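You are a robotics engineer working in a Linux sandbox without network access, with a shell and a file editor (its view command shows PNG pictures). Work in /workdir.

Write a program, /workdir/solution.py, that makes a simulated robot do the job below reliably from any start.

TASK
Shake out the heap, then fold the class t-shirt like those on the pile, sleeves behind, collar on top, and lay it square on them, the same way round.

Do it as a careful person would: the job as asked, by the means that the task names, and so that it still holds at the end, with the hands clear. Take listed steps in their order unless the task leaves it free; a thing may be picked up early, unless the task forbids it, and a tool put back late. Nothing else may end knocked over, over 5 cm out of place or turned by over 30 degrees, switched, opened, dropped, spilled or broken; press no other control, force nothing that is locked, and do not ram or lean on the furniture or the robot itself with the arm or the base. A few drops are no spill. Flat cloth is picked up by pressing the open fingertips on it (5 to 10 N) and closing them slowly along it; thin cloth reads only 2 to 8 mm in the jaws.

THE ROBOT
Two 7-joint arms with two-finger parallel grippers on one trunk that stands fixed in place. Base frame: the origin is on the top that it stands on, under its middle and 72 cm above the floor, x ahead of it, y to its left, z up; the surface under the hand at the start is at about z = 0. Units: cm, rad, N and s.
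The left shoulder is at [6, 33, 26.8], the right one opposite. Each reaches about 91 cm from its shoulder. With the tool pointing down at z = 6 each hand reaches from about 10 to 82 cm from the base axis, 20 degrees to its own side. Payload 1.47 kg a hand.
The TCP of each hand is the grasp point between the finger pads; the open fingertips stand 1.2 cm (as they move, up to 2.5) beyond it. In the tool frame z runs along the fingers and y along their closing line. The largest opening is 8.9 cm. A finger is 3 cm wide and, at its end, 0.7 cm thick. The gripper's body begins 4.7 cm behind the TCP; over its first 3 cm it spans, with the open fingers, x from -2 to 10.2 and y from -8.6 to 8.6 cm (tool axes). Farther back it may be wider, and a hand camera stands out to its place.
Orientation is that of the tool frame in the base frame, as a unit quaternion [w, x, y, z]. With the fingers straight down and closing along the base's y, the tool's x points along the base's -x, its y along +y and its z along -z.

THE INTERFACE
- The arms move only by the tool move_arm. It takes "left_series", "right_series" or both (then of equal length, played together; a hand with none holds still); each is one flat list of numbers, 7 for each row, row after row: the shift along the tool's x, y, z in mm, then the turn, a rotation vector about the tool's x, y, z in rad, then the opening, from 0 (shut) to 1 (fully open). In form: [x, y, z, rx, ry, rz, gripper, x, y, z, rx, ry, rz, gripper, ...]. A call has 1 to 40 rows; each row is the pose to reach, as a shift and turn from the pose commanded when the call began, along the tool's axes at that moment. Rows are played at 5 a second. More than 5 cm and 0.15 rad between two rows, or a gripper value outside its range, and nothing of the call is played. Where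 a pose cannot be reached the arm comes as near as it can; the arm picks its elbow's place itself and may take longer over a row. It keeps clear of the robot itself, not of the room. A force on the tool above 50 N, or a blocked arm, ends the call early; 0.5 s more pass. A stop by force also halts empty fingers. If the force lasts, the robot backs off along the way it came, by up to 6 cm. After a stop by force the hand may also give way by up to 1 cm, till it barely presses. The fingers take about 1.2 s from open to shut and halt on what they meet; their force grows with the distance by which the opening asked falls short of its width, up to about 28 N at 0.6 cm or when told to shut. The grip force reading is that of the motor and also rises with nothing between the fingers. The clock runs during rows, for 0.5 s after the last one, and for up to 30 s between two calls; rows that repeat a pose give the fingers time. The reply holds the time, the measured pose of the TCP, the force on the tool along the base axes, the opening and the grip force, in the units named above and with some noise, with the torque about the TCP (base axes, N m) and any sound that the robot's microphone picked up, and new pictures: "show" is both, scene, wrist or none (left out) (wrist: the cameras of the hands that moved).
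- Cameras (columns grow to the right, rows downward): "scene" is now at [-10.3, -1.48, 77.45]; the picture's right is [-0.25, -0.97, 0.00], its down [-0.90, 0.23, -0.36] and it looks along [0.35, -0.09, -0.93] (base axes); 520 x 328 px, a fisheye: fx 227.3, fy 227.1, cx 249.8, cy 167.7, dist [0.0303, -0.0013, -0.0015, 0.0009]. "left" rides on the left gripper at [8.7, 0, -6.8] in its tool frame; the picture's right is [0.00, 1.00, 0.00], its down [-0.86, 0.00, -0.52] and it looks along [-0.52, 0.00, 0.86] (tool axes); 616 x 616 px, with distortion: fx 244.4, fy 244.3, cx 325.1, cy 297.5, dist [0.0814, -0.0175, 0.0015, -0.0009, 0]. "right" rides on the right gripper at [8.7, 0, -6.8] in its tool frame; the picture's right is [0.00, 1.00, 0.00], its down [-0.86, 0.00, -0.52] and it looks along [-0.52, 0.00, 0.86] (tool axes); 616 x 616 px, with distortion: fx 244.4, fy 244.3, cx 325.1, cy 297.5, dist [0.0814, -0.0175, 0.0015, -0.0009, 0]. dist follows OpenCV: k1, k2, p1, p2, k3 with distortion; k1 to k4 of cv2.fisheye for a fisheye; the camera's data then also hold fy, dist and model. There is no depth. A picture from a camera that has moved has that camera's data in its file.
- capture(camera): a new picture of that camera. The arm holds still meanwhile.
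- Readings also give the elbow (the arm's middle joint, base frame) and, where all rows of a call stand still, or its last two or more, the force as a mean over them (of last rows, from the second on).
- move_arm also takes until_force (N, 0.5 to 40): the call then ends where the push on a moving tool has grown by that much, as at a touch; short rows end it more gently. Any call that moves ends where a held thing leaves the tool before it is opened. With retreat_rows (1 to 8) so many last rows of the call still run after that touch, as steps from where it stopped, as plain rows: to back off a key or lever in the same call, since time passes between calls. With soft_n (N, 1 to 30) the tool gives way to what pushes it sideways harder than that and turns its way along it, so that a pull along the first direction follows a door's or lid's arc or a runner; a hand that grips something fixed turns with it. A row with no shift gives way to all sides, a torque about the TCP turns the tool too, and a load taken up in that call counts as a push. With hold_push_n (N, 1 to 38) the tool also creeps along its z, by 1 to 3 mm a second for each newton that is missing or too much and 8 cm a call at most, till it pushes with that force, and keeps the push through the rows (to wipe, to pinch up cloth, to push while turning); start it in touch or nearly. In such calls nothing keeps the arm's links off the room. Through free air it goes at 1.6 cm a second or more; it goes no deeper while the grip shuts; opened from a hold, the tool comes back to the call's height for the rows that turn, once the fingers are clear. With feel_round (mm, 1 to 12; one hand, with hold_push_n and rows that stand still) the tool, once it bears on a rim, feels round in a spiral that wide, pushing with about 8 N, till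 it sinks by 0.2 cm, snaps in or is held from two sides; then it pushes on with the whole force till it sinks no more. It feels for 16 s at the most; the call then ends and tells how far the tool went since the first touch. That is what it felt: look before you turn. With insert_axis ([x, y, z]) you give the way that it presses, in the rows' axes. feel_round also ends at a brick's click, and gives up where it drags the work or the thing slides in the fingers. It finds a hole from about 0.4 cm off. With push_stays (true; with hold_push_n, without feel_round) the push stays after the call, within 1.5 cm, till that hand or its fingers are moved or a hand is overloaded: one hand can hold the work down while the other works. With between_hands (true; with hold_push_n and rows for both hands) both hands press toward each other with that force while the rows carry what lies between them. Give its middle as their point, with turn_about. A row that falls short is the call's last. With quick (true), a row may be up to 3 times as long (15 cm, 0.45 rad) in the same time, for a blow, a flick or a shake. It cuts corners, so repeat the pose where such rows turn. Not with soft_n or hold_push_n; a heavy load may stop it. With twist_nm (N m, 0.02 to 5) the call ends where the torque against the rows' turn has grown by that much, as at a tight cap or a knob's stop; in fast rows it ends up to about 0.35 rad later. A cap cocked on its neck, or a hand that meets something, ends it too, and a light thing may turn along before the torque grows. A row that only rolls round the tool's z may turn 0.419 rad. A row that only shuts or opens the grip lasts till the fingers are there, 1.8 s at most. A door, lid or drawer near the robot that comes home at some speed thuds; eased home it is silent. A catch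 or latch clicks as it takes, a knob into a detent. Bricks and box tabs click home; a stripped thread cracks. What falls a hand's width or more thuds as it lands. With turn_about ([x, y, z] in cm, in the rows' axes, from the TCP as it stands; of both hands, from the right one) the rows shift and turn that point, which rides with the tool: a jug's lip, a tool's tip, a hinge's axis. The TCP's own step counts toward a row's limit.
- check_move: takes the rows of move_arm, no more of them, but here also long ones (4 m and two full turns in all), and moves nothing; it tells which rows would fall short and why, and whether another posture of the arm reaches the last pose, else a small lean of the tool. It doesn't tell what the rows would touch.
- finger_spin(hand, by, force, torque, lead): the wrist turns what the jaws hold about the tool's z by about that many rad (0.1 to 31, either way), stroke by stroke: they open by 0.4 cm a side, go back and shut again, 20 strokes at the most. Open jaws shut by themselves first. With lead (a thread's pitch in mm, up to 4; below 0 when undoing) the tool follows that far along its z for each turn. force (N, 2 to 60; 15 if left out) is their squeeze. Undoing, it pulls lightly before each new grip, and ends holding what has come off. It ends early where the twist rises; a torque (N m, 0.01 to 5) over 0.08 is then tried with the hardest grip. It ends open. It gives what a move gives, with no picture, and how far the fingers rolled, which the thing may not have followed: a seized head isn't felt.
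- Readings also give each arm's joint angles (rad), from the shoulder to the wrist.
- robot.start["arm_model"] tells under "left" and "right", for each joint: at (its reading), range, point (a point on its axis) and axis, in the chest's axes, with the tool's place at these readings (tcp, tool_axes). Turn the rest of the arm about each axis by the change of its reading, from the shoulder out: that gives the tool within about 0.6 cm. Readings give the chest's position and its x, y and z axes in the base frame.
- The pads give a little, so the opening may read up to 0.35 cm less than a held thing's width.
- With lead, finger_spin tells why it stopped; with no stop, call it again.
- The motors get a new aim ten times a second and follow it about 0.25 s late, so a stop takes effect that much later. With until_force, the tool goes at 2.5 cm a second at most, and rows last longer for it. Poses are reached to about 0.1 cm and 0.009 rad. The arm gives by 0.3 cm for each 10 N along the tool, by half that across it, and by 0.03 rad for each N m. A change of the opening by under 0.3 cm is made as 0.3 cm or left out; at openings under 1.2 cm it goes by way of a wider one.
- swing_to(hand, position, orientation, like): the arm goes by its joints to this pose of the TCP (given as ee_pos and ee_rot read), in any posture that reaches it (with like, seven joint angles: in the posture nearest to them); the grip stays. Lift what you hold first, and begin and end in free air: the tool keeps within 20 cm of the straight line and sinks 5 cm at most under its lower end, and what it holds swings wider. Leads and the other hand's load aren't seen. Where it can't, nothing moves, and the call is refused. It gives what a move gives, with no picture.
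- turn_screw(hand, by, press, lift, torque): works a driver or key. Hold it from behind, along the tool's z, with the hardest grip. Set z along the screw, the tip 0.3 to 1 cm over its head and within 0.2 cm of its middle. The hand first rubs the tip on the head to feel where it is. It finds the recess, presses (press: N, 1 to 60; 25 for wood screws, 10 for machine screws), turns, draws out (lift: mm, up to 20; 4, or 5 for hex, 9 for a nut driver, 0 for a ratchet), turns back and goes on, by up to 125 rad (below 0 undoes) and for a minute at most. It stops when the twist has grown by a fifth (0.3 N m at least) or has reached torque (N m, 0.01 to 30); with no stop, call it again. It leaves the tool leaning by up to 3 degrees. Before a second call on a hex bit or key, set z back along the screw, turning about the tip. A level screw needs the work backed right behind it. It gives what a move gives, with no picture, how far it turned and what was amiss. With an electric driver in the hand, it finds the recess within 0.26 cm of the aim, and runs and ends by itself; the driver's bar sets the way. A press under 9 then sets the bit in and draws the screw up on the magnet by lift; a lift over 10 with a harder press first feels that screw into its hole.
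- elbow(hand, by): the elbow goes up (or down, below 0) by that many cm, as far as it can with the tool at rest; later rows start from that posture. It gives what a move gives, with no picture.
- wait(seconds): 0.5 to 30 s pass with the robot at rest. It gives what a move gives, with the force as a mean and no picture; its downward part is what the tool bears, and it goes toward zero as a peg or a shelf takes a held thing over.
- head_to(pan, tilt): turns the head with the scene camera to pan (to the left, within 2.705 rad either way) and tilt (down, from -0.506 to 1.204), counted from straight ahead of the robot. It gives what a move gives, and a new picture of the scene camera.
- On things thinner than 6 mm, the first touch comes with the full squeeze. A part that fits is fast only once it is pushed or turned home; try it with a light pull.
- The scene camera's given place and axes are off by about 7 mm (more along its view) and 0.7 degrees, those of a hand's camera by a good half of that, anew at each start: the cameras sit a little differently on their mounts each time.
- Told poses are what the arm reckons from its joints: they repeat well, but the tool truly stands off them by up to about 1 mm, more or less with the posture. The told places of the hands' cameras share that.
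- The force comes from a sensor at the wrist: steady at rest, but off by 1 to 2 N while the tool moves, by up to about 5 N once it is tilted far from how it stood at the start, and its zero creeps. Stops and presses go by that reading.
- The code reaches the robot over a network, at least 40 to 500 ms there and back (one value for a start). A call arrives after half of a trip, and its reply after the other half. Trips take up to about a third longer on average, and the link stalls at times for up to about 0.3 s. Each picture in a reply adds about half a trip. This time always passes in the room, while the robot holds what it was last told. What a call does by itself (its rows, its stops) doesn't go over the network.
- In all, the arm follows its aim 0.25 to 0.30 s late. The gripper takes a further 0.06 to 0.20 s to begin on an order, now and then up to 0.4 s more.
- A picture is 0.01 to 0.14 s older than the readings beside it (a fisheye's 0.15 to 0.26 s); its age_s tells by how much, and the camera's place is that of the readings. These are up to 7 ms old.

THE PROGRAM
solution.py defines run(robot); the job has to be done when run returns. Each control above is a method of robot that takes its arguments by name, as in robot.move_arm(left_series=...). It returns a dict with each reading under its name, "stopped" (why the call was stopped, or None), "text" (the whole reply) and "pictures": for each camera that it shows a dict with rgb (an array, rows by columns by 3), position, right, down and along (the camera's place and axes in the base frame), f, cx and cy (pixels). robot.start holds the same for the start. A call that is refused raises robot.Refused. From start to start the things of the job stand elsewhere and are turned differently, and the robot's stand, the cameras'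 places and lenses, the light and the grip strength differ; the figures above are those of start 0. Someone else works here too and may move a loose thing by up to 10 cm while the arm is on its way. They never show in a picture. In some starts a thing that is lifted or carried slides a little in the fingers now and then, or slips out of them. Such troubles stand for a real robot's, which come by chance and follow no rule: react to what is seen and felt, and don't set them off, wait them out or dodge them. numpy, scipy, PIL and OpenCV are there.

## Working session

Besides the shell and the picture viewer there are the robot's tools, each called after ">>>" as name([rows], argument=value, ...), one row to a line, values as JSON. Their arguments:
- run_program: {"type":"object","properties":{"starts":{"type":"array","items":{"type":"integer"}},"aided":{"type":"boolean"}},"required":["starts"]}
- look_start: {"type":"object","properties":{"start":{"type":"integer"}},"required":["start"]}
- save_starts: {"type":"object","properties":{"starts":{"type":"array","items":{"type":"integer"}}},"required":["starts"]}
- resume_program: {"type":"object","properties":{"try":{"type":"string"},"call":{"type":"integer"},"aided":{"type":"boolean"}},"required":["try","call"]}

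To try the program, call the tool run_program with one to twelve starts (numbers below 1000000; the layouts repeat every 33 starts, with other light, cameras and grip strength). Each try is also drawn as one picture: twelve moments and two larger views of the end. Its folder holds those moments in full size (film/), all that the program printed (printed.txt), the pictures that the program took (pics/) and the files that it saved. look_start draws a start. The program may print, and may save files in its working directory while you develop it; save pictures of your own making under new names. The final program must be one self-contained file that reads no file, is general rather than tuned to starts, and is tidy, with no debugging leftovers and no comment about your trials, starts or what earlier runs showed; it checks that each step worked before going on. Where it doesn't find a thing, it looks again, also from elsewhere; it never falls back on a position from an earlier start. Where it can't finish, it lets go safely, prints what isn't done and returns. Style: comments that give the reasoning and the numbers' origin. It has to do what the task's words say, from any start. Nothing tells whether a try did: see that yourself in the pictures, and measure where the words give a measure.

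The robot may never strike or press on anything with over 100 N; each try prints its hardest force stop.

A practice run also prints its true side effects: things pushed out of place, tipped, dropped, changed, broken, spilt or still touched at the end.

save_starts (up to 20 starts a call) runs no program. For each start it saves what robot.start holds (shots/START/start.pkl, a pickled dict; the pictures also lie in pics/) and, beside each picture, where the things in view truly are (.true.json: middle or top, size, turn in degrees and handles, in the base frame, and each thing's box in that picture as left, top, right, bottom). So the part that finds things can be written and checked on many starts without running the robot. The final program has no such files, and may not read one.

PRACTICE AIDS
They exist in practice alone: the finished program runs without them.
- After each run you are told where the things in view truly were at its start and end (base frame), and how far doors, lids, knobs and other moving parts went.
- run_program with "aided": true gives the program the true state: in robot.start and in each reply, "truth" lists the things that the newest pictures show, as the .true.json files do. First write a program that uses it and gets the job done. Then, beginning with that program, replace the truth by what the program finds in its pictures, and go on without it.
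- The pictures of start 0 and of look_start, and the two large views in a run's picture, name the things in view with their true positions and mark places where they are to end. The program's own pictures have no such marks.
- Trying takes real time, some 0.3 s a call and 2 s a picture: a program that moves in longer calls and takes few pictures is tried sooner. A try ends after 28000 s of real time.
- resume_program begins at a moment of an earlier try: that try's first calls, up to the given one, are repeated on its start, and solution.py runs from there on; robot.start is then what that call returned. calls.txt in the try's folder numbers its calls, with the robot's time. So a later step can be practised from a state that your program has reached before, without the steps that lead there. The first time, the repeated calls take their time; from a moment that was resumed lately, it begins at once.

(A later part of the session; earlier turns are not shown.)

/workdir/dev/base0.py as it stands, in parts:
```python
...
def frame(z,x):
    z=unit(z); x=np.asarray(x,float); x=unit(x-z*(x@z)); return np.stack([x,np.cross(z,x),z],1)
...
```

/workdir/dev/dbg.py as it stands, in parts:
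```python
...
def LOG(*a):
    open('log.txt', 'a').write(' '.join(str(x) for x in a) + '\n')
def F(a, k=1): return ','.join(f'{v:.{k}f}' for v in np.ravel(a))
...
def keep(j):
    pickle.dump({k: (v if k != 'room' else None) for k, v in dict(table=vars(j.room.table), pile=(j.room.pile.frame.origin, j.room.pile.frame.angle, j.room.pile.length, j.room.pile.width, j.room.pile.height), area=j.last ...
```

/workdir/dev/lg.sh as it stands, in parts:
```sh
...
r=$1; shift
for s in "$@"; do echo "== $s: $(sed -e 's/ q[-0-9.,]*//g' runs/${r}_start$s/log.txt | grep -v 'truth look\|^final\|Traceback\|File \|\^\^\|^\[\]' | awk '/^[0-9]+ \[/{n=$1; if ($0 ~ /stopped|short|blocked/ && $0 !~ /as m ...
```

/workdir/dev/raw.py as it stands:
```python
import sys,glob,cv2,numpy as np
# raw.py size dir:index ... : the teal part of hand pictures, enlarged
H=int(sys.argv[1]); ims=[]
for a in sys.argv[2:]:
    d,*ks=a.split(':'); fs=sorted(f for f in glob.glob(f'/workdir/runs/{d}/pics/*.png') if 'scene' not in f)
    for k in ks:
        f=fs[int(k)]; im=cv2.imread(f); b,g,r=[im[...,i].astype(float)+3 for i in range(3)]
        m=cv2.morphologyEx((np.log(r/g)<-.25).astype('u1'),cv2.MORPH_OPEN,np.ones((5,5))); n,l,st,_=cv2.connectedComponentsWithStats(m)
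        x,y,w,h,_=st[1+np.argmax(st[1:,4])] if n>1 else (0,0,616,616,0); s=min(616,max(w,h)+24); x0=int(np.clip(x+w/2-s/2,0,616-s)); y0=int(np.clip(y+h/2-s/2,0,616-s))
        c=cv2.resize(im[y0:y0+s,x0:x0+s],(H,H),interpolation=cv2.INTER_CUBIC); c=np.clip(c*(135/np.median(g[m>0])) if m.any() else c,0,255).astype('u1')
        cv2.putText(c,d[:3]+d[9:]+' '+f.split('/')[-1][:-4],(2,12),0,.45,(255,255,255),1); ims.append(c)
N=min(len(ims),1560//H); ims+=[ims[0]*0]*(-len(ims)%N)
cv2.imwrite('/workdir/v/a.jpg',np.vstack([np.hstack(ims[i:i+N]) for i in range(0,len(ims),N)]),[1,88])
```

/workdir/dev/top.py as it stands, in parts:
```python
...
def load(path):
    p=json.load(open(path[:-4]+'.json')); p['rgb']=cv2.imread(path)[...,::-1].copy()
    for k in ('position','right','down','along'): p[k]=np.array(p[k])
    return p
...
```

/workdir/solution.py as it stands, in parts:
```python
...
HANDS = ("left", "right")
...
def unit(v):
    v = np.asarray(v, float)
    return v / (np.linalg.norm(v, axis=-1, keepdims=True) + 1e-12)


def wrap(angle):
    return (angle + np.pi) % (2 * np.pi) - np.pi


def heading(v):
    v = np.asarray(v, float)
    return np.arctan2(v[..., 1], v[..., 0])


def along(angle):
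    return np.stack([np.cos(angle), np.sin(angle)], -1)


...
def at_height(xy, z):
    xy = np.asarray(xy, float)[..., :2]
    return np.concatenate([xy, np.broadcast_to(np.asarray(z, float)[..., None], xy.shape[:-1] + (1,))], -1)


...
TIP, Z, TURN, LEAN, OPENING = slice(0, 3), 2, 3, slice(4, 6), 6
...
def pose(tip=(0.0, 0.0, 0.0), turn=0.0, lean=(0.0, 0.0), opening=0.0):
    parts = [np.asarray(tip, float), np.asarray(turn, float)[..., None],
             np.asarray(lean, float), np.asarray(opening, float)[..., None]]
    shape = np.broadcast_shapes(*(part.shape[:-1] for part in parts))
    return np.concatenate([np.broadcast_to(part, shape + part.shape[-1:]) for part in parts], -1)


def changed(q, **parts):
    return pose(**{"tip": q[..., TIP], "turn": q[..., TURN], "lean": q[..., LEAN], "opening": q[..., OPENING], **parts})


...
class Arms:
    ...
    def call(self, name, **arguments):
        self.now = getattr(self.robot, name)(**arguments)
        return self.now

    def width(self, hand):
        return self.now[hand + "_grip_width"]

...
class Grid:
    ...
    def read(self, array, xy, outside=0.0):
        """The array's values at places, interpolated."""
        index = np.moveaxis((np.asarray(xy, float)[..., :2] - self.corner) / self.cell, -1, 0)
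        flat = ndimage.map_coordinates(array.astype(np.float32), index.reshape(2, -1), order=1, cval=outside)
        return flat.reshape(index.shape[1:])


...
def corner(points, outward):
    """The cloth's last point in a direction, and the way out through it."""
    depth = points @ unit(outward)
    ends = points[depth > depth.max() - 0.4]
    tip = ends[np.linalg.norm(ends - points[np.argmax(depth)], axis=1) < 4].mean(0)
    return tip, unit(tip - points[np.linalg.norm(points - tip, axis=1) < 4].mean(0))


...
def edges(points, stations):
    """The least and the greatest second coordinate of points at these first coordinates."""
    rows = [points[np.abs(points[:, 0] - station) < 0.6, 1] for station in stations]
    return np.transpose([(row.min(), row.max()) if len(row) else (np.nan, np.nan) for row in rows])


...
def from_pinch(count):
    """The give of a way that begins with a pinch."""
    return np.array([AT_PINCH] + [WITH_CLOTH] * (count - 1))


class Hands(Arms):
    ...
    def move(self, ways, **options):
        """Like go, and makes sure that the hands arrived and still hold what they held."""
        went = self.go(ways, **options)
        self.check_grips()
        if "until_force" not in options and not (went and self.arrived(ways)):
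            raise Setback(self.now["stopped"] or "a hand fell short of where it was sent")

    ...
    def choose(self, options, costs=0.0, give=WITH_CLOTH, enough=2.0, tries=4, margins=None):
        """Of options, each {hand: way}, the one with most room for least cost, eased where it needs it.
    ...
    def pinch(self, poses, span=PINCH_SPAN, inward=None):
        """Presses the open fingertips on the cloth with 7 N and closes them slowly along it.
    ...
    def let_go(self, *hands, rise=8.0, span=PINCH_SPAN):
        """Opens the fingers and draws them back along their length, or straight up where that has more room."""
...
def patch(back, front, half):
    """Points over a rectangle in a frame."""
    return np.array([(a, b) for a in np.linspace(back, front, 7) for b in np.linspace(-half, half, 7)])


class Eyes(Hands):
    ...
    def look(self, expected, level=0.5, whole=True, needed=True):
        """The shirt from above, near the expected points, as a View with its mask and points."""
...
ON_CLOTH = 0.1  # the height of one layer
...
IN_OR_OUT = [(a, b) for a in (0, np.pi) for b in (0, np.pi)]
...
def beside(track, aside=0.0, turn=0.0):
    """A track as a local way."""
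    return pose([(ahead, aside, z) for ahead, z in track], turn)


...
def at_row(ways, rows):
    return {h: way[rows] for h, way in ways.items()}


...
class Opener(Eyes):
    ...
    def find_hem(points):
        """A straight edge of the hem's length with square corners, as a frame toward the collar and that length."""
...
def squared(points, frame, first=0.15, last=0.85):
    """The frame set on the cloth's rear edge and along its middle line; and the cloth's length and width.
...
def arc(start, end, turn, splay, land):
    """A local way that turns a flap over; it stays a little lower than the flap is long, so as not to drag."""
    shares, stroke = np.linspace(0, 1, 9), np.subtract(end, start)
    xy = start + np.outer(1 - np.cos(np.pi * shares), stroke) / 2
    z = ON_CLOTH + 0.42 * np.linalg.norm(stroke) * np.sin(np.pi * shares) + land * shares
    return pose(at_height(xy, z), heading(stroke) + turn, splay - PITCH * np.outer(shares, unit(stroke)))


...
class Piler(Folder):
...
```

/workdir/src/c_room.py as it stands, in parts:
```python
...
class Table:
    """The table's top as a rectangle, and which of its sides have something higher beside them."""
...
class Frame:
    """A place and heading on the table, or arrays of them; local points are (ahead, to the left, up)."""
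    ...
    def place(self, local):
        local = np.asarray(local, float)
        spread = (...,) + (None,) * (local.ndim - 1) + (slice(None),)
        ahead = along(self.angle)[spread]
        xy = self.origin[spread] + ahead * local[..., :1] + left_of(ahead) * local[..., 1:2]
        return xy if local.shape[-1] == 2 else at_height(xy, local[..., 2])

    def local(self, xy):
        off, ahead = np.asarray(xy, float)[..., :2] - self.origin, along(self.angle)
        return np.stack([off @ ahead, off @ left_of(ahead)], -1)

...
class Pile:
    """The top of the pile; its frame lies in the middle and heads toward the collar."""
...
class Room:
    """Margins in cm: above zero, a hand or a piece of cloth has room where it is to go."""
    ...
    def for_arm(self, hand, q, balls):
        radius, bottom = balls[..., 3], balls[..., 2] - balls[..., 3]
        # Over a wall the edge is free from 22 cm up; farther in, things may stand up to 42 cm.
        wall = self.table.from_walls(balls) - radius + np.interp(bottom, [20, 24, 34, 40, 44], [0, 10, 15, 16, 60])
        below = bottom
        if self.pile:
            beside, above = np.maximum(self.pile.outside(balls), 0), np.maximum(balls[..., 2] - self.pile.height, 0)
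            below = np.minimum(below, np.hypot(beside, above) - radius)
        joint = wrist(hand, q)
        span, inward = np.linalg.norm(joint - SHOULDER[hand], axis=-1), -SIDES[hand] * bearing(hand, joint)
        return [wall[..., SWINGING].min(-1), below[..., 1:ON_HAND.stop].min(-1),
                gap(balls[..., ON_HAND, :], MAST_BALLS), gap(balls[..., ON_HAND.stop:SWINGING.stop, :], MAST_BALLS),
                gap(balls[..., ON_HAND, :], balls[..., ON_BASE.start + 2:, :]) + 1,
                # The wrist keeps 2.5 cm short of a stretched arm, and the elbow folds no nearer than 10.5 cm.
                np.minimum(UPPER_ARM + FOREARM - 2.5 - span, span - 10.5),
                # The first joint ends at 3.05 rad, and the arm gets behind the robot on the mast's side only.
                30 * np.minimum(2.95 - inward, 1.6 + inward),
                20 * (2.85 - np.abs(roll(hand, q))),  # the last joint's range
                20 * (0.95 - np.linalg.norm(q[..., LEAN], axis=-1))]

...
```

View /workdir/v/a.jpg

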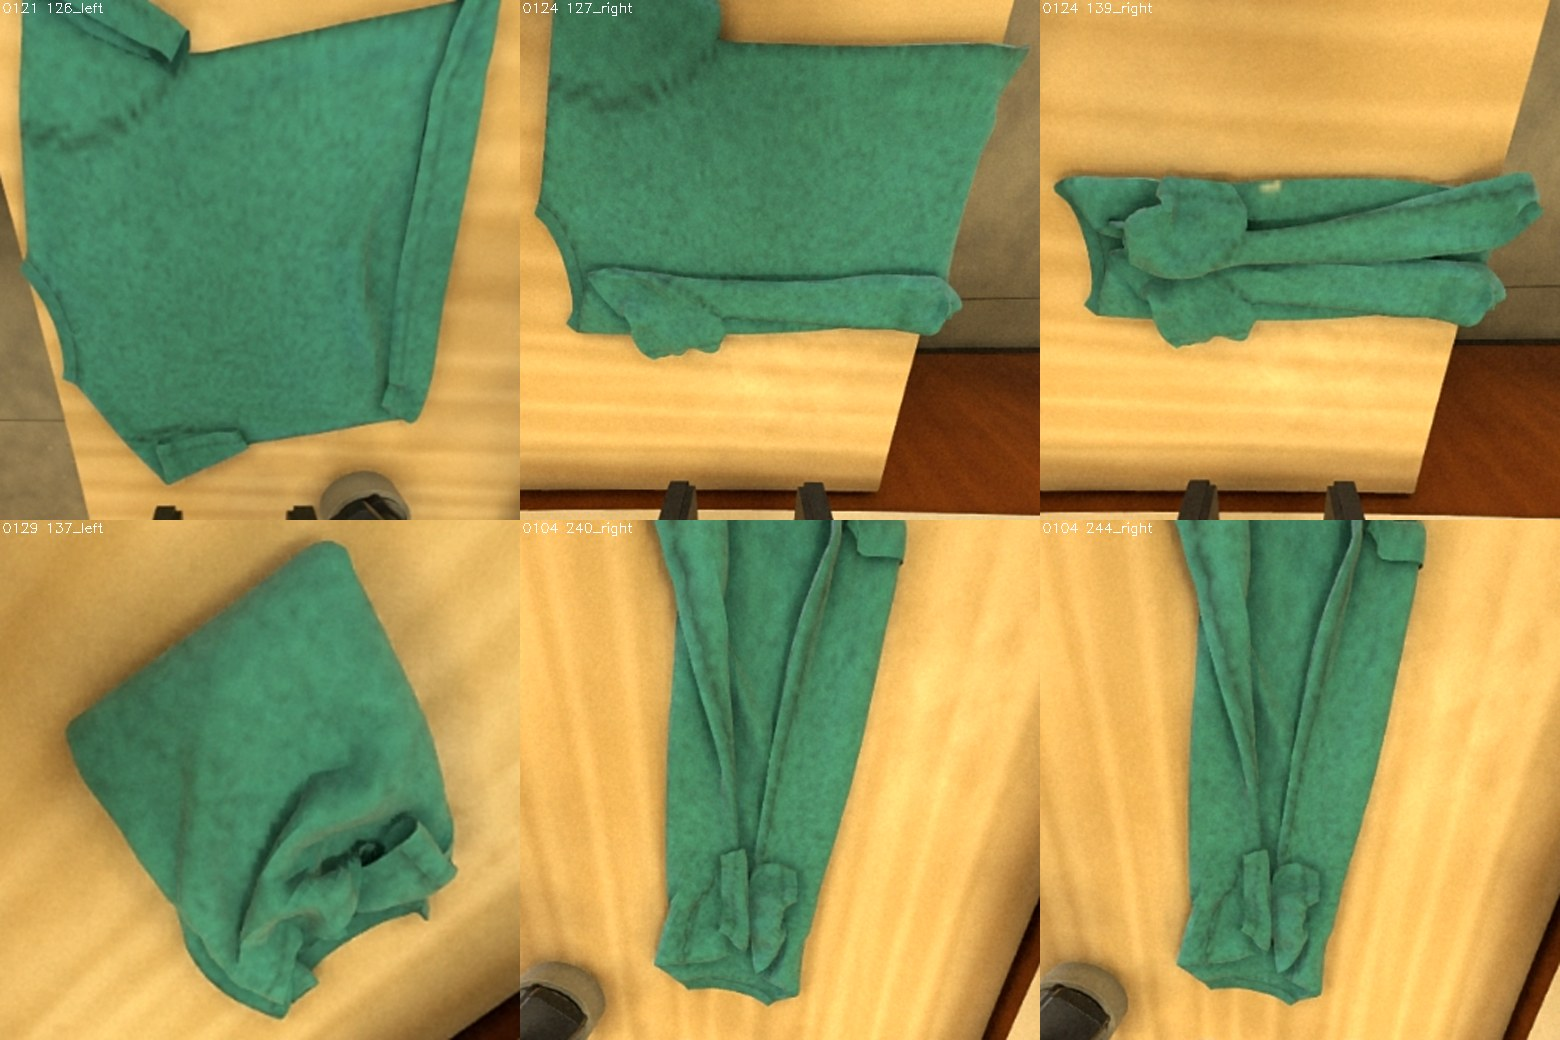

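```bash
cd /workdir; cat > dev/x0.py <<'P'

def restore(robot, d):
    j = Piler(robot); st = pickle.load(open(f'/workdir/runs/{d}/state.pkl', 'rb'))
    t = Table.__new__(Table); t.__dict__.update(st['table']); j.room = Room(t)
    o, a, l, w, h = st['pile']; j.room.pile = Pile(Frame(o, a), l, w, h); j.zone = st['zone']; j.last_seen = np.array(st['area'])
    return j
def local_truth(j, frame, tag):
    T = [t for t in j.shot.get('truth', []) if 'teal' in t['name']]
    if T:
        T = T[0]; P = np.array(T['own_corners'] + [T['neck']]); LOG('   T', tag, ' | '.join(F([*a, z]) for a, z in zip(frame.local(P), P[:, 2])), 'top', T['top_z'])
P
cat > dev/x1.py <<'P'

def arc2(start, end, turn, splay, land, p0, p1, high=.42):
    s, stroke = np.linspace(0, 1, 9), np.subtract(end, start)
    xy = start + np.outer(1 - np.cos(np.pi * s), stroke) / 2
    z = ON_CLOTH + high * np.linalg.norm(stroke) * np.sin(np.pi * s) + land * s
    return pose(at_height(xy, z), heading(stroke) + turn, splay - np.outer(p0 + (p1 - p0) * s, unit(stroke)))
def fold2(j, frame, moves, span, p0, p1, land=.6, splay=0., turn=np.pi):
    middle = np.mean([a for a, _ in moves], 0)
    options = [frame.ways({h: arc2(a, b, turn, splay * unit(middle - a), land, p0, p1) for h, (a, b) in zip(hs, moves)}) for hs in (HANDS, HANDS[::-1])]
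    _, ways, room = j.choose(options, 0, from_pinch(9), enough=1.5)
    LOG('   fold2', F(room), *[f'{h} lean {F(np.linalg.norm(w[[0, -1], LEAN], axis=1), 2)}' for h, w in ways.items()])
    if room < -1.5 and len(moves) == 2:
        for m in moves: fold2(j, frame, [m], span, p0, p1, land, 0, turn)
        return
    j.pinch(at_row(ways, 0), span, frame.place([20, 0])); LOG('   held', F([j.width(h) for h in ways], 2))
    j.move(at_row(ways, slice(1, 4)), step=3, show='wrist'); j.move(at_row(ways, slice(4, None)), step=3, show='wrist')
    j.let_go(*ways, span=span)
@guarded
def run(robot):
    j = restore(robot, '010_start34')
    view = j.look(j.last_seen); frame, length, width = squared(view.points, j.find_hem(view.points)[0], .08, .5); local_truth(j, frame, 'flat ' + F([length, width]))
    for s, (p0, inset, back) in ((1, (0, -.4, 1.7)), (-1, (-.4, 2.0, 1.2))):
        tip, outward = corner(view.points, along(frame.angle + s * (np.pi / 2 - .5))); a, b = frame.local(tip)
        moves = [(np.array([a, s * (e - inset)]), np.array([a, s * (2 * 9.3 + .9 - e + back)])) for a, e in ((a - 1, abs(b) - .5), (2.6, width / 2))]
        fold2(j, frame, moves, 4.0, p0, 1.0)
        view = j.look(frame.place(patch(0, length, 16)), level=.8); local_truth(j, frame, 'side ' + F(edges(frame.local(view.points), [2, 10, 20, 30, 36]).T))
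    keep(j)
P
sed -i 's/20 \* (0.95 - np.linalg.norm/20 * (1.2 - np.linalg.norm/' src/c_room.py
cat src/*.py dev/dbg.py dev/x0.py dev/x1.py > solution.py; python3 -c "exec(open('solution.py').read())"
```

```text
(no output)
```

>>> resume_program(try="010_start34", call=83, aided=true)

```text
start 34: the program ran to its end; ended at 269 s after 29 calls; force stops 0; side effects: none; picture: runs/013_start34/film.png
truly, at the start (base frame, cm): teal class t-shirt middle [20.2, 1.6, 3.2], its own corners (two of the hem, then the upper outer ends) [[14.1, 6.7, 0.1], [20.0, 2.3, 0.1], [17.2, -9.0, 0.1], [21.4, 11.0, 0.1]], the middle of its top edge [24.9, -5.7, 0.5], 21% lying open
truly, at the end (base frame, cm): teal class t-shirt middle [30.4, -7.3, 1.1], its own corners (two of the hem, then the upper outer ends) [[23.1, -26.5, 0.9], [11.6, -17.0, 3.0], [36.7, 2.2, 1.9], [41.0, 0.7, 1.9]], the middle of its top edge [43.8, 6.3, 0.2], 39% lying open; folded class t-shirt middle [-26.2, -18.1, 5.2], turned -139.0 degrees; folded class t-shirt middle [-26.4, -18.4, 3.1], turned -138.0 degrees
```

```bash
cd /workdir; cat > dev/xl.sh <<'P'
# xl.sh dir: the notes of a log, with stops, and the wall time
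f=/workdir/runs/$1/log.txt; sed -e 's/ q[-0-9.,]*//g' $f | grep -v 'truth look\|Traceback\|\^\^' | awk '/^[0-9]+ \[/{n=$1; w=$2; if ($0 ~ /stopped|short|blocked/ && $0 !~ /as much as was asked/) print substr($0,1,300); next} {print "@" n " " substr($0,1,190)} END{print w}' | tr -s ' '
P
bash dev/xl.sh 013_start34; ls runs/013_start34/pics | grep png | tr '\n' ' '; python3 dev/raw.py 390 013_start34:-11:-10:-9:-8:-7:-6:-5:-4:-3:-2:-1
```

```text
@5 T flat 41.3,31.0 1.4,-16.1,1.3 | 0.3,14.2,0.1 | 35.7,16.1,0.1 | 34.9,-14.9,0.1 | 40.9,-0.4,0.2 top 2.0
@5 room fold2 lr 0 0.3 lean0 0.29
@5 fold2 0.3 left lean 0.04,0.83 right lean 0.29,1.00
@11 held 0.40,0.40
@17 T side -15.6,6.5,-15.5,7.0,-15.6,6.9,-18.3,6.8,-18.3,6.6 1.5,-16.3,1.2 | 0.9,5.9,3.0 | 33.3,1.7,2.0 | 34.9,-14.8,0.1 | 41.0,0.1,0.2 top 4.2
@17 room fold2 lr 0 -0.5 lean0 0.17
@17 fold2 -0.5 left lean 0.17,1.00 right lean 0.03,1.00
@22 held 0.60,0.48
@28 T side -7.8,7.0,-6.8,7.5,-5.5,7.1,-5.7,6.8,-6.1,6.3 2.3,-9.0,0.9 | 1.0,5.9,3.0 | 32.3,1.5,1.9 | 34.2,-2.6,1.9 | 40.2,-0.7,0.2 top 3.9
[750
109_left.png 113_left.png 116_left.png 123_left.png 123_right.png 125_left.png 125_right.png 131_right.png 137_left.png 137_right.png 138_left.png 138_right.png 144_left.png 
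```

View /workdir/v/a.jpg

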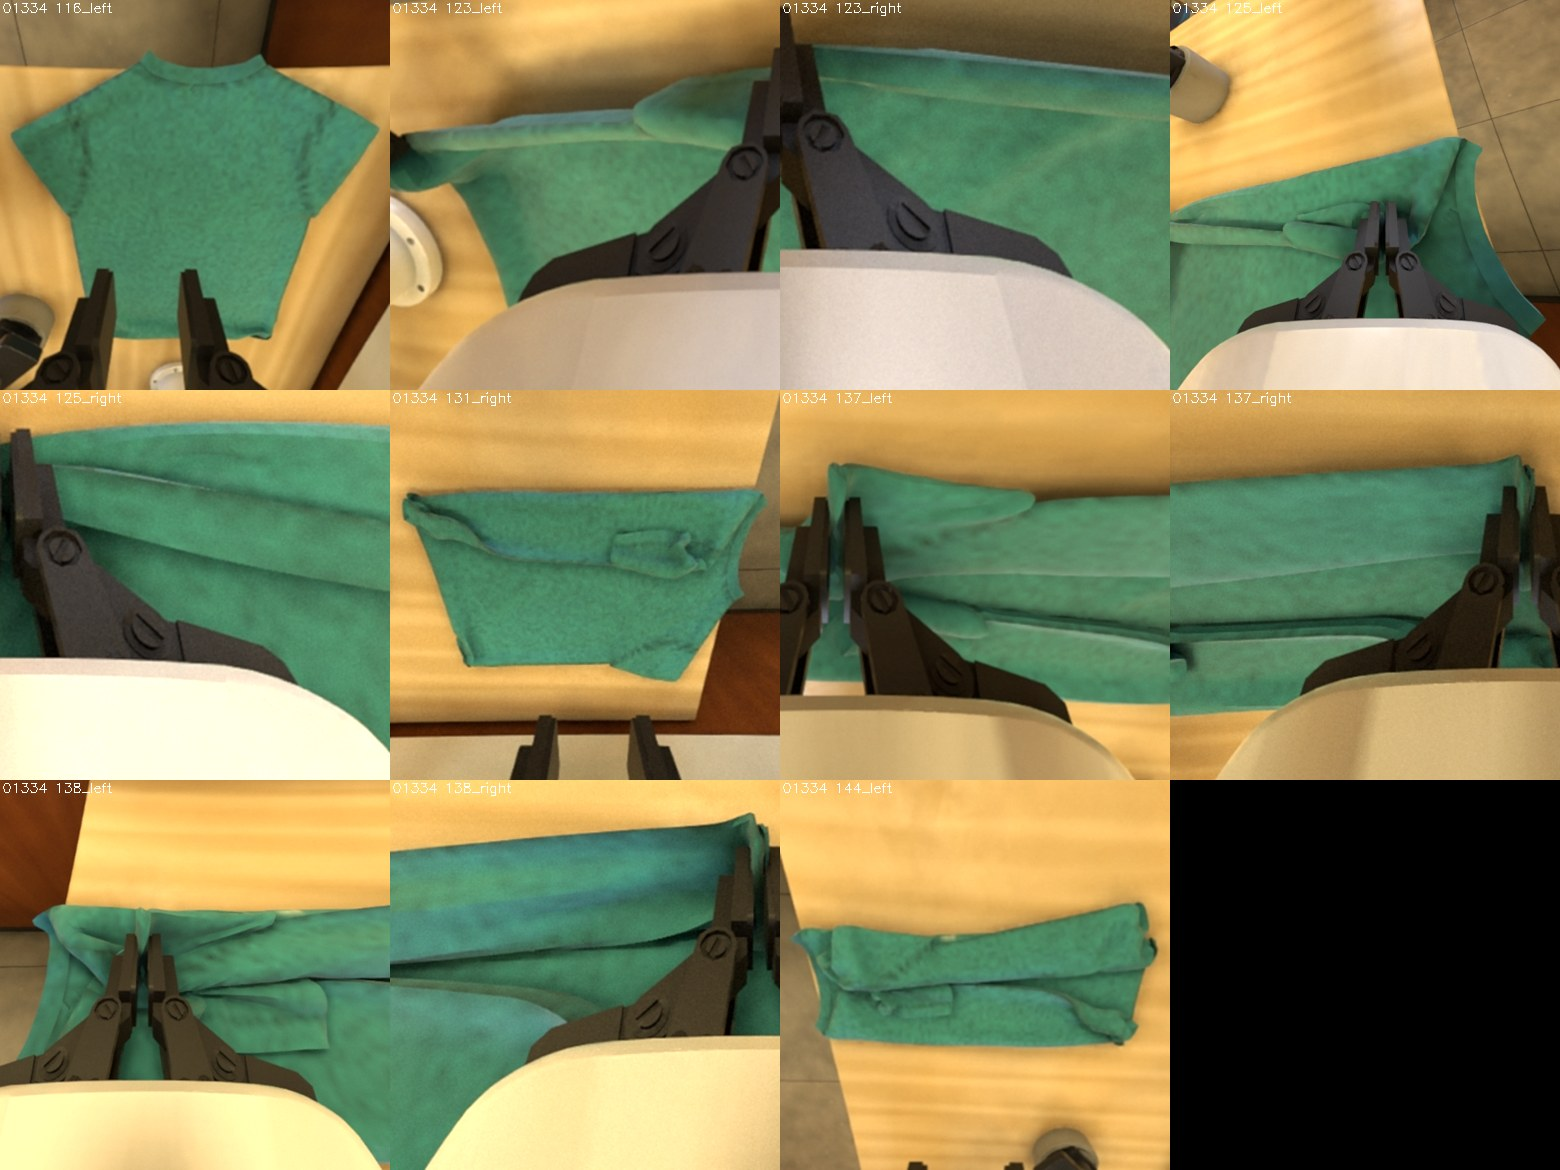

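```bash
cd /workdir; sed -e 's/ q[-0-9.,]*//g' runs/013_start34/log.txt | grep '^[0-9]' | cut -c1-135 | sed -n '1p;6,16p'; python3 - <<'P'
import cv2,numpy as np
d='/workdir/runs/013_start34/pics/'
a=cv2.imread(d+'123_right.png'); b=cv2.imread(d+'125_right.png'); c=cv2.imread(d+'123_left.png'); e=cv2.imread(d+'131_right.png')
cr=lambda im:cv2.resize(im[215:415,225:425],(390,390),interpolation=cv2.INTER_CUBIC)
cv2.imwrite('/workdir/v/a.jpg',np.hstack([cr(a),cr(b),cr(c),cr(cv2.imread(d+'125_left.png'))]))
P
```

```text
1 [556 t=201.1 c=1] follow<travel L 25.8,-9.7,32.8,0.8,-0.0,0.0 w2.96 F-0 R 29.5,-37.8,43.3,-0.2,-0.0,0.0 w3.0 F-0  
8 [567 t=212.4 c=2] follow<travel L 24.5,16.1,9.1,2.1,-0.0,-0.0 w3.87 F-0 R 5.5,-8.8,9.1,2.4,-0.2,0.2 w3.93 F-0  
9 [568 t=214.1 c=2] straighten<follow L 24.5,16.1,9.1,2.1,-0.0,-0.0 w3.87 F0 R 5.5,-8.9,9.1,2.4,-0.2,0.2 w3.93 F-0  
10 [571 t=216.6 c=2] follow<travel L 24.3,16.0,0.4,2.1,-0.0,-0.0 w3.87 F-0 R 5.7,-8.9,0.4,2.4,-0.2,0.2 w3.93 F-0  
11 [607 t=225.3 c=2] pinch<fold2 L 24.5,15.8,-0.2,2.1,-0.0,-0.0 w0.4 F6 R 5.5,-8.6,0.0,2.4,-0.2,0.2 w0.4 F7  
12 [619 t=227.7 c=2] fold2<run L 28.4,12.2,7.1,2.1,-0.3,0.2 w0.4 F-0 R 7.9,-11.1,4.1,2.4,-0.3,0.2 w0.4 F-0  
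13 [635 t=230.7 c=2] fold2<run L 37.4,3.3,0.6,2.1,-0.7,0.5 w0.4 F1 R 12.7,-15.9,0.8,2.4,-0.7,0.7 w0.4 F4  
14 [650 t=233.6 c=2] let_go<fold2 L 37.5,3.2,8.8,2.1,-0.7,0.5 w4.0 F0 R 12.7,-16.1,8.6,2.4,-0.7,0.7 w4.0 F-1  
15 [654 t=237.7 c=2] follow<travel L 30.9,37.6,40.8,0.3,-0.0,0.0 w3.12 F-0 R 31.0,-9.6,31.5,2.4,-0.0,0.0 w3.08 F0  
16 [655 t=240.1 c=2] straighten<follow L 31.0,37.5,40.8,0.3,-0.0,0.0 w3.12 F-0 R 30.9,-9.6,31.6,2.4,-0.0,0.0 w3.08 F-0  
17 [657 t=241.4 c=2] follow<travel L 29.5,37.8,43.0,0.2,0.0,-0.0 w3.12 F-0 R 31.7,-9.2,33.0,2.4,-0.0,0.0 w3.08 F-0  
19 [662 t=246.2 c=2] follow<travel L 50.9,-4.6,11.2,-0.7,0.1,-0.1 w4.0 F-0 R 27.4,-28.5,10.6,-0.6,-0.0,0.0 w4.0 F-0  
```

View /workdir/v/a.jpg

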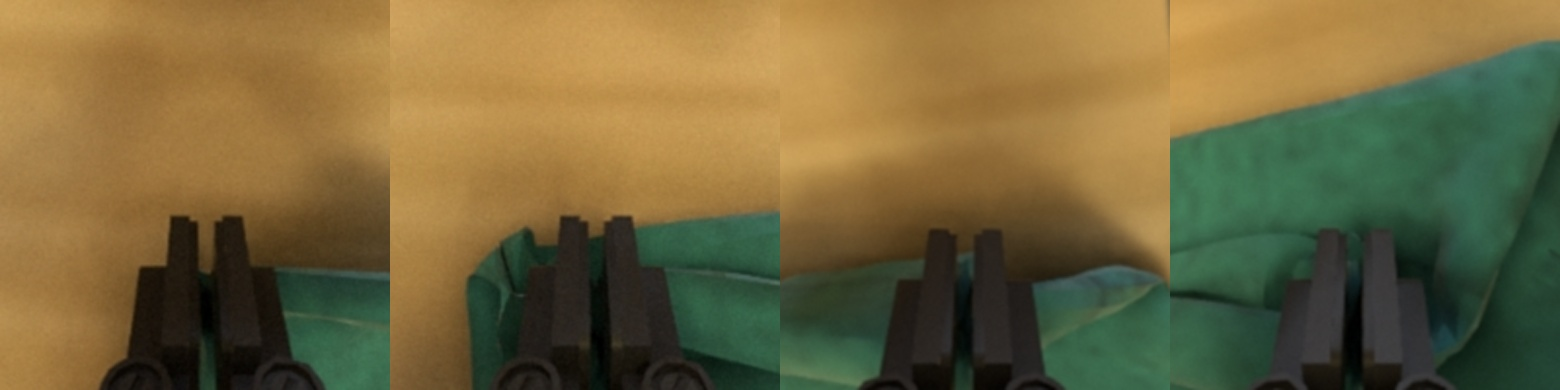

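```bash
cd /workdir; cat > dev/x1.py <<'P'

def flap(a, s, e, line, last, pitch, overlap=1.1):
    """edge at e; the flap turns about the line to the elevation last"""
    t = np.linspace(0, 1, 9); ang = t * (np.pi - last); f = e - line - .9 * t
    edge = np.c_[line + f * np.cos(ang), f * np.sin(ang) * (1 - .12 * np.sin(ang))]; p = pitch * np.minimum(1.25 * t, 1)
    up = 1.6 * np.minimum(2 * t, 1)
    b = edge[:, 0] + up * np.sin(p) + (1.5 - overlap) * np.cos(p); z = edge[:, 1] + .8 * t - up * np.cos(p) - 1.5 * np.sin(p)
    return pose(np.c_[np.full(9, a), s * b, np.maximum(z, ON_CLOTH + .6 * np.minimum(3 * t, 1))], s * np.pi / 2, np.c_[0 * p, s * p])
def both(j, frame, locals_, span, inward, show=None, tag=''):
    options = [frame.ways({h: changed(w, turn=w[:, TURN] + t) for h, w, t in zip(hs, ws, ts)}) for hs in (HANDS, HANDS[::-1]) for ws, ts in locals_]
    n = len(options[0]['left']); k, ways, room = j.choose(options, 0, from_pinch(n), enough=1.5)
    LOG('   ' + tag, k, F(room), *[f'{h} lean {F(np.linalg.norm(w[[0, -1], LEAN], axis=1), 2)}' for h, w in ways.items()])
    j.pinch(at_row(ways, 0), span, inward); LOG('   held', F([j.width(h) for h in ways], 2))
    return ways
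def fold_f2(j, view, frame):
    frame, length, width = squared(view.points, frame); loc = frame.local(view.points)
    r, l = np.median(edges(loc, length - np.array([4, 5, 6.])), 1); bs = [l - 2.3, r + 2.3]; tops = edges(loc[:, ::-1], bs)[1]
    fold = length - 22.3; LOG('   strip', F([length, width]), F(tops))
    ws = [arc(np.array([t - 1.6, b]), np.array([2 * fold - t + 3.1, b]), 0, 0, 1.0) for t, b in zip(tops, bs)]
    ws = [changed(w, lean=w[:, LEAN] * .4) for w in ws]
    ways = both(j, frame, [(ws, (a + np.pi / 2, b + np.pi / 2)) for a, b in IN_OR_OUT], 3.5, frame.place([20, 0]), tag='F2')
    j.move(at_row(ways, slice(1, None)), step=3); j.let_go(*ways)
    view = j.look(frame.place(patch(-4, 20, 10)), level=1.5); back = Frame(frame.origin, frame.angle + np.pi)
    pk, length, width = squared(view.points, back); local_truth(j, pk, 'packet ' + F([length, width]) + ' fold at ' + F(frame.local(pk.origin)[0] - fold))
    return view, pk, length, width   # frame on the fold, heading to the collar
def relay(j, pk, length, width):
    t = np.linspace(0, 1, 7); hang = 20.5
    track = np.r_[[(1.5, .5), (3, 6), (8, 14), (15, 21), (22, 26), (23, hang + 1)], np.c_[22.5 - t * 21.5, 1 + (hang - 1) * (1 - t ** 1.2)][1:]]
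    ws = [beside(track, s * (width / 2 - 2.3)) for s in (1, -1)]
    ways = both(j, pk, [(ws, (a + np.pi / 2, b + np.pi / 2)) for a, b in IN_OR_OUT], 4.0, pk.place([10, 0]), tag='T3')
    j.move(at_row(ways, slice(1, 5)), step=3); j.call('wait', seconds=1.5); j.move(at_row(ways, 5), show='both'); j.move(at_row(ways, slice(6, None)), step=2.5); j.let_go(*ways, span=4.0)
    view = j.look(pk.place(patch(0, 22, 10)), level=1.5); p2, length, width = squared(view.points, pk)
    local_truth(j, p2, 'relaid ' + F([length, width]) + ' at ' + F(pk.local(p2.origin)) + ' ' + F(np.degrees(wrap(p2.angle - pk.angle))))
@guarded
def run(robot):
    j = restore(robot, '010_start34')
    view = j.look(j.last_seen); frame, length, width = squared(view.points, j.find_hem(view.points)[0], .08, .5); local_truth(j, frame, 'flat ' + F([length, width]))
    for s, pitch in ((1, 1.0), (-1, .8)):
        tip, outward = corner(view.points, along(frame.angle + s * (np.pi / 2 - .5))); a, b = frame.local(tip)
        ws = [flap(a - 1.5, s, abs(b) - .5, 9.3, .45, pitch), flap(2.6, s, width / 2, 8.6, .65, pitch)]
        ways = both(j, frame, [(ws, (0, 0))], 4.0, frame.place([20, 0]), tag='side')
        j.move(at_row(ways, slice(1, None)), step=3); j.let_go(*ways, span=4.0)
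        view = j.look(frame.place(patch(0, length, 16)), level=.8); local_truth(j, frame, 'side ' + F(edges(frame.local(view.points), [2, 10, 20, 30, 36]).T))
    keep(j)
    view, *packet = fold_f2(j, view, frame)
    relay(j, *packet)
P
cat src/*.py dev/dbg.py dev/x0.py dev/x1.py > solution.py; python3 -c "
exec(open('solution.py').read()); np.set_printoptions(precision=1,suppress=True,linewidth=150); print(flap(2.6,1,15.5,8.6,.65,1.)[:,[1,2,5]].T); print(flap(2.6,1,19,9.3,.45,1.)[:,[1,2,5]].T)"
```

```text
[[15.9 15.5 14.6 13.4 11.9 10.1  8.3  6.7  5.4]
 [ 0.1  1.5  2.6  3.3  3.6  3.9  3.7  3.1  2. ]
 [ 0.   0.2  0.3  0.5  0.6  0.8  0.9  1.   1. ]]
[[19.4 18.8 17.3 15.2 12.6  9.7  6.9  4.6  2.9]
 [ 0.1  2.5  4.4  5.7  6.2  6.3  5.7  4.3  2.3]
 [ 0.   0.2  0.3  0.5  0.6  0.8  0.9  1.   1. ]]
```

>>> resume_program(try="010_start34", call=83, aided=true)

```text
start 34: the program ran to its end; ended at 302 s after 37 calls; force stops 0; side effects: class tee is still touched; picture: runs/014_start34/film.png
truly, at the start (base frame, cm): teal class t-shirt middle [20.2, 1.6, 3.2], its own corners (two of the hem, then the upper outer ends) [[14.1, 6.7, 0.1], [20.0, 2.3, 0.1], [17.2, -9.0, 0.1], [21.4, 11.0, 0.1]], the middle of its top edge [24.9, -5.7, 0.5], 21% lying open
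truly, at the end (base frame, cm): teal class t-shirt middle [30.5, -6.5, 0.9], its own corners (two of the hem, then the upper outer ends) [[21.5, -24.3, 3.0], [12.4, -18.1, 2.7], [36.6, 5.3, 1.5], [40.1, 1.4, 2.0]], the middle of its top edge [44.3, 6.7, 0.4], 41% lying open
```

```bash
cd /workdir; bash dev/xl.sh 014_start34; ls runs/014_start34/pics | grep png | tr '\n' ' '
```

```text
@4 T flat 41.3,31.0 1.4,-16.1,1.3 | 0.3,14.2,0.1 | 35.7,16.1,0.1 | 34.9,-14.9,0.1 | 40.9,-0.4,0.2 top 2.0
@4 room both lr 0 0.3 lean0 0.29
@4 side 0 0.3 left lean 0.04,0.87 right lean 0.29,1.00
@11 held 0.36,0.40
@17 T side -15.6,7.2,-15.7,8.0,-15.6,8.1,-18.1,8.1,-17.2,8.0 1.3,-16.2,1.2 | -0.2,4.5,2.5 | 33.8,3.2,1.6 | 34.6,-14.6,0.1 | 40.2,0.7,0.2 top 3.9
@17 room both lr 0 0.2 lean0 0.41
@17 side 0 0.2 left lean 0.41,0.80 right lean 0.23,0.80
@23 held 0.60,0.52
@30 T side -5.4,8.1,-6.5,8.2,-6.5,7.8,-6.3,7.4,-5.9,7.0 1.9,-5.9,3.0 | 0.1,4.8,2.6 | 33.4,3.1,1.5 | 32.8,-1.9,2.0 | 39.9,-0.6,0.2 top 3.9
@30 strip 41.6,14.1 41.5,40.9
@30 F2 0 1.0 left lean 0.22,0.28 right lean 0.31,0.40
@37 File "solution.py", line 1538, in run
@37 try: f(robot)
@37 File "solution.py", line 1604, in run
@37 view, *packet = fold_f2(j, view, frame)
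@37 File "solution.py", line 1580, in fold_f2
@37 ways = both(j, frame, [(ws, (a + np.pi / 2, b + np.pi / 2)) for a, b in IN_OR_OUT], 3.5, frame.place([20, 0]), tag='F2')
@37 File "solution.py", line 1572, in both
@37 j.pinch(at_row(ways, 0), span, inward); LOG(' held', F([j.width(h) for h in ways], 2))
@37 File "solution.py", line 1513, in wrapper
@37 r = o(self, *a, **k); f(self, r, *a); return r
@37 File "solution.py", line 796, in pinch
@37 self.travel({h: changed(q + pose(0.3 * UP), opening=span) for h, in poses.items()})
@37 File "solution.py", line 764, in travel
@37 self.follow(ways)
@37 File "solution.py", line 775, in follow
@37 self.move({h: way[first + 1:stop + 1] for h, way in ways.items()}, step=8,uick=True)
@37 File "solution.py", line 628, in move
@37 raise Setback(self.now["stopped"] or "a hand fell short of where it was sent")
@37 <run_path>.Setback: a hand fell short of where it was sent
@37 
[265
110_left.png 113_left.png 115_left.png 131_right.png 146_left.png 
```

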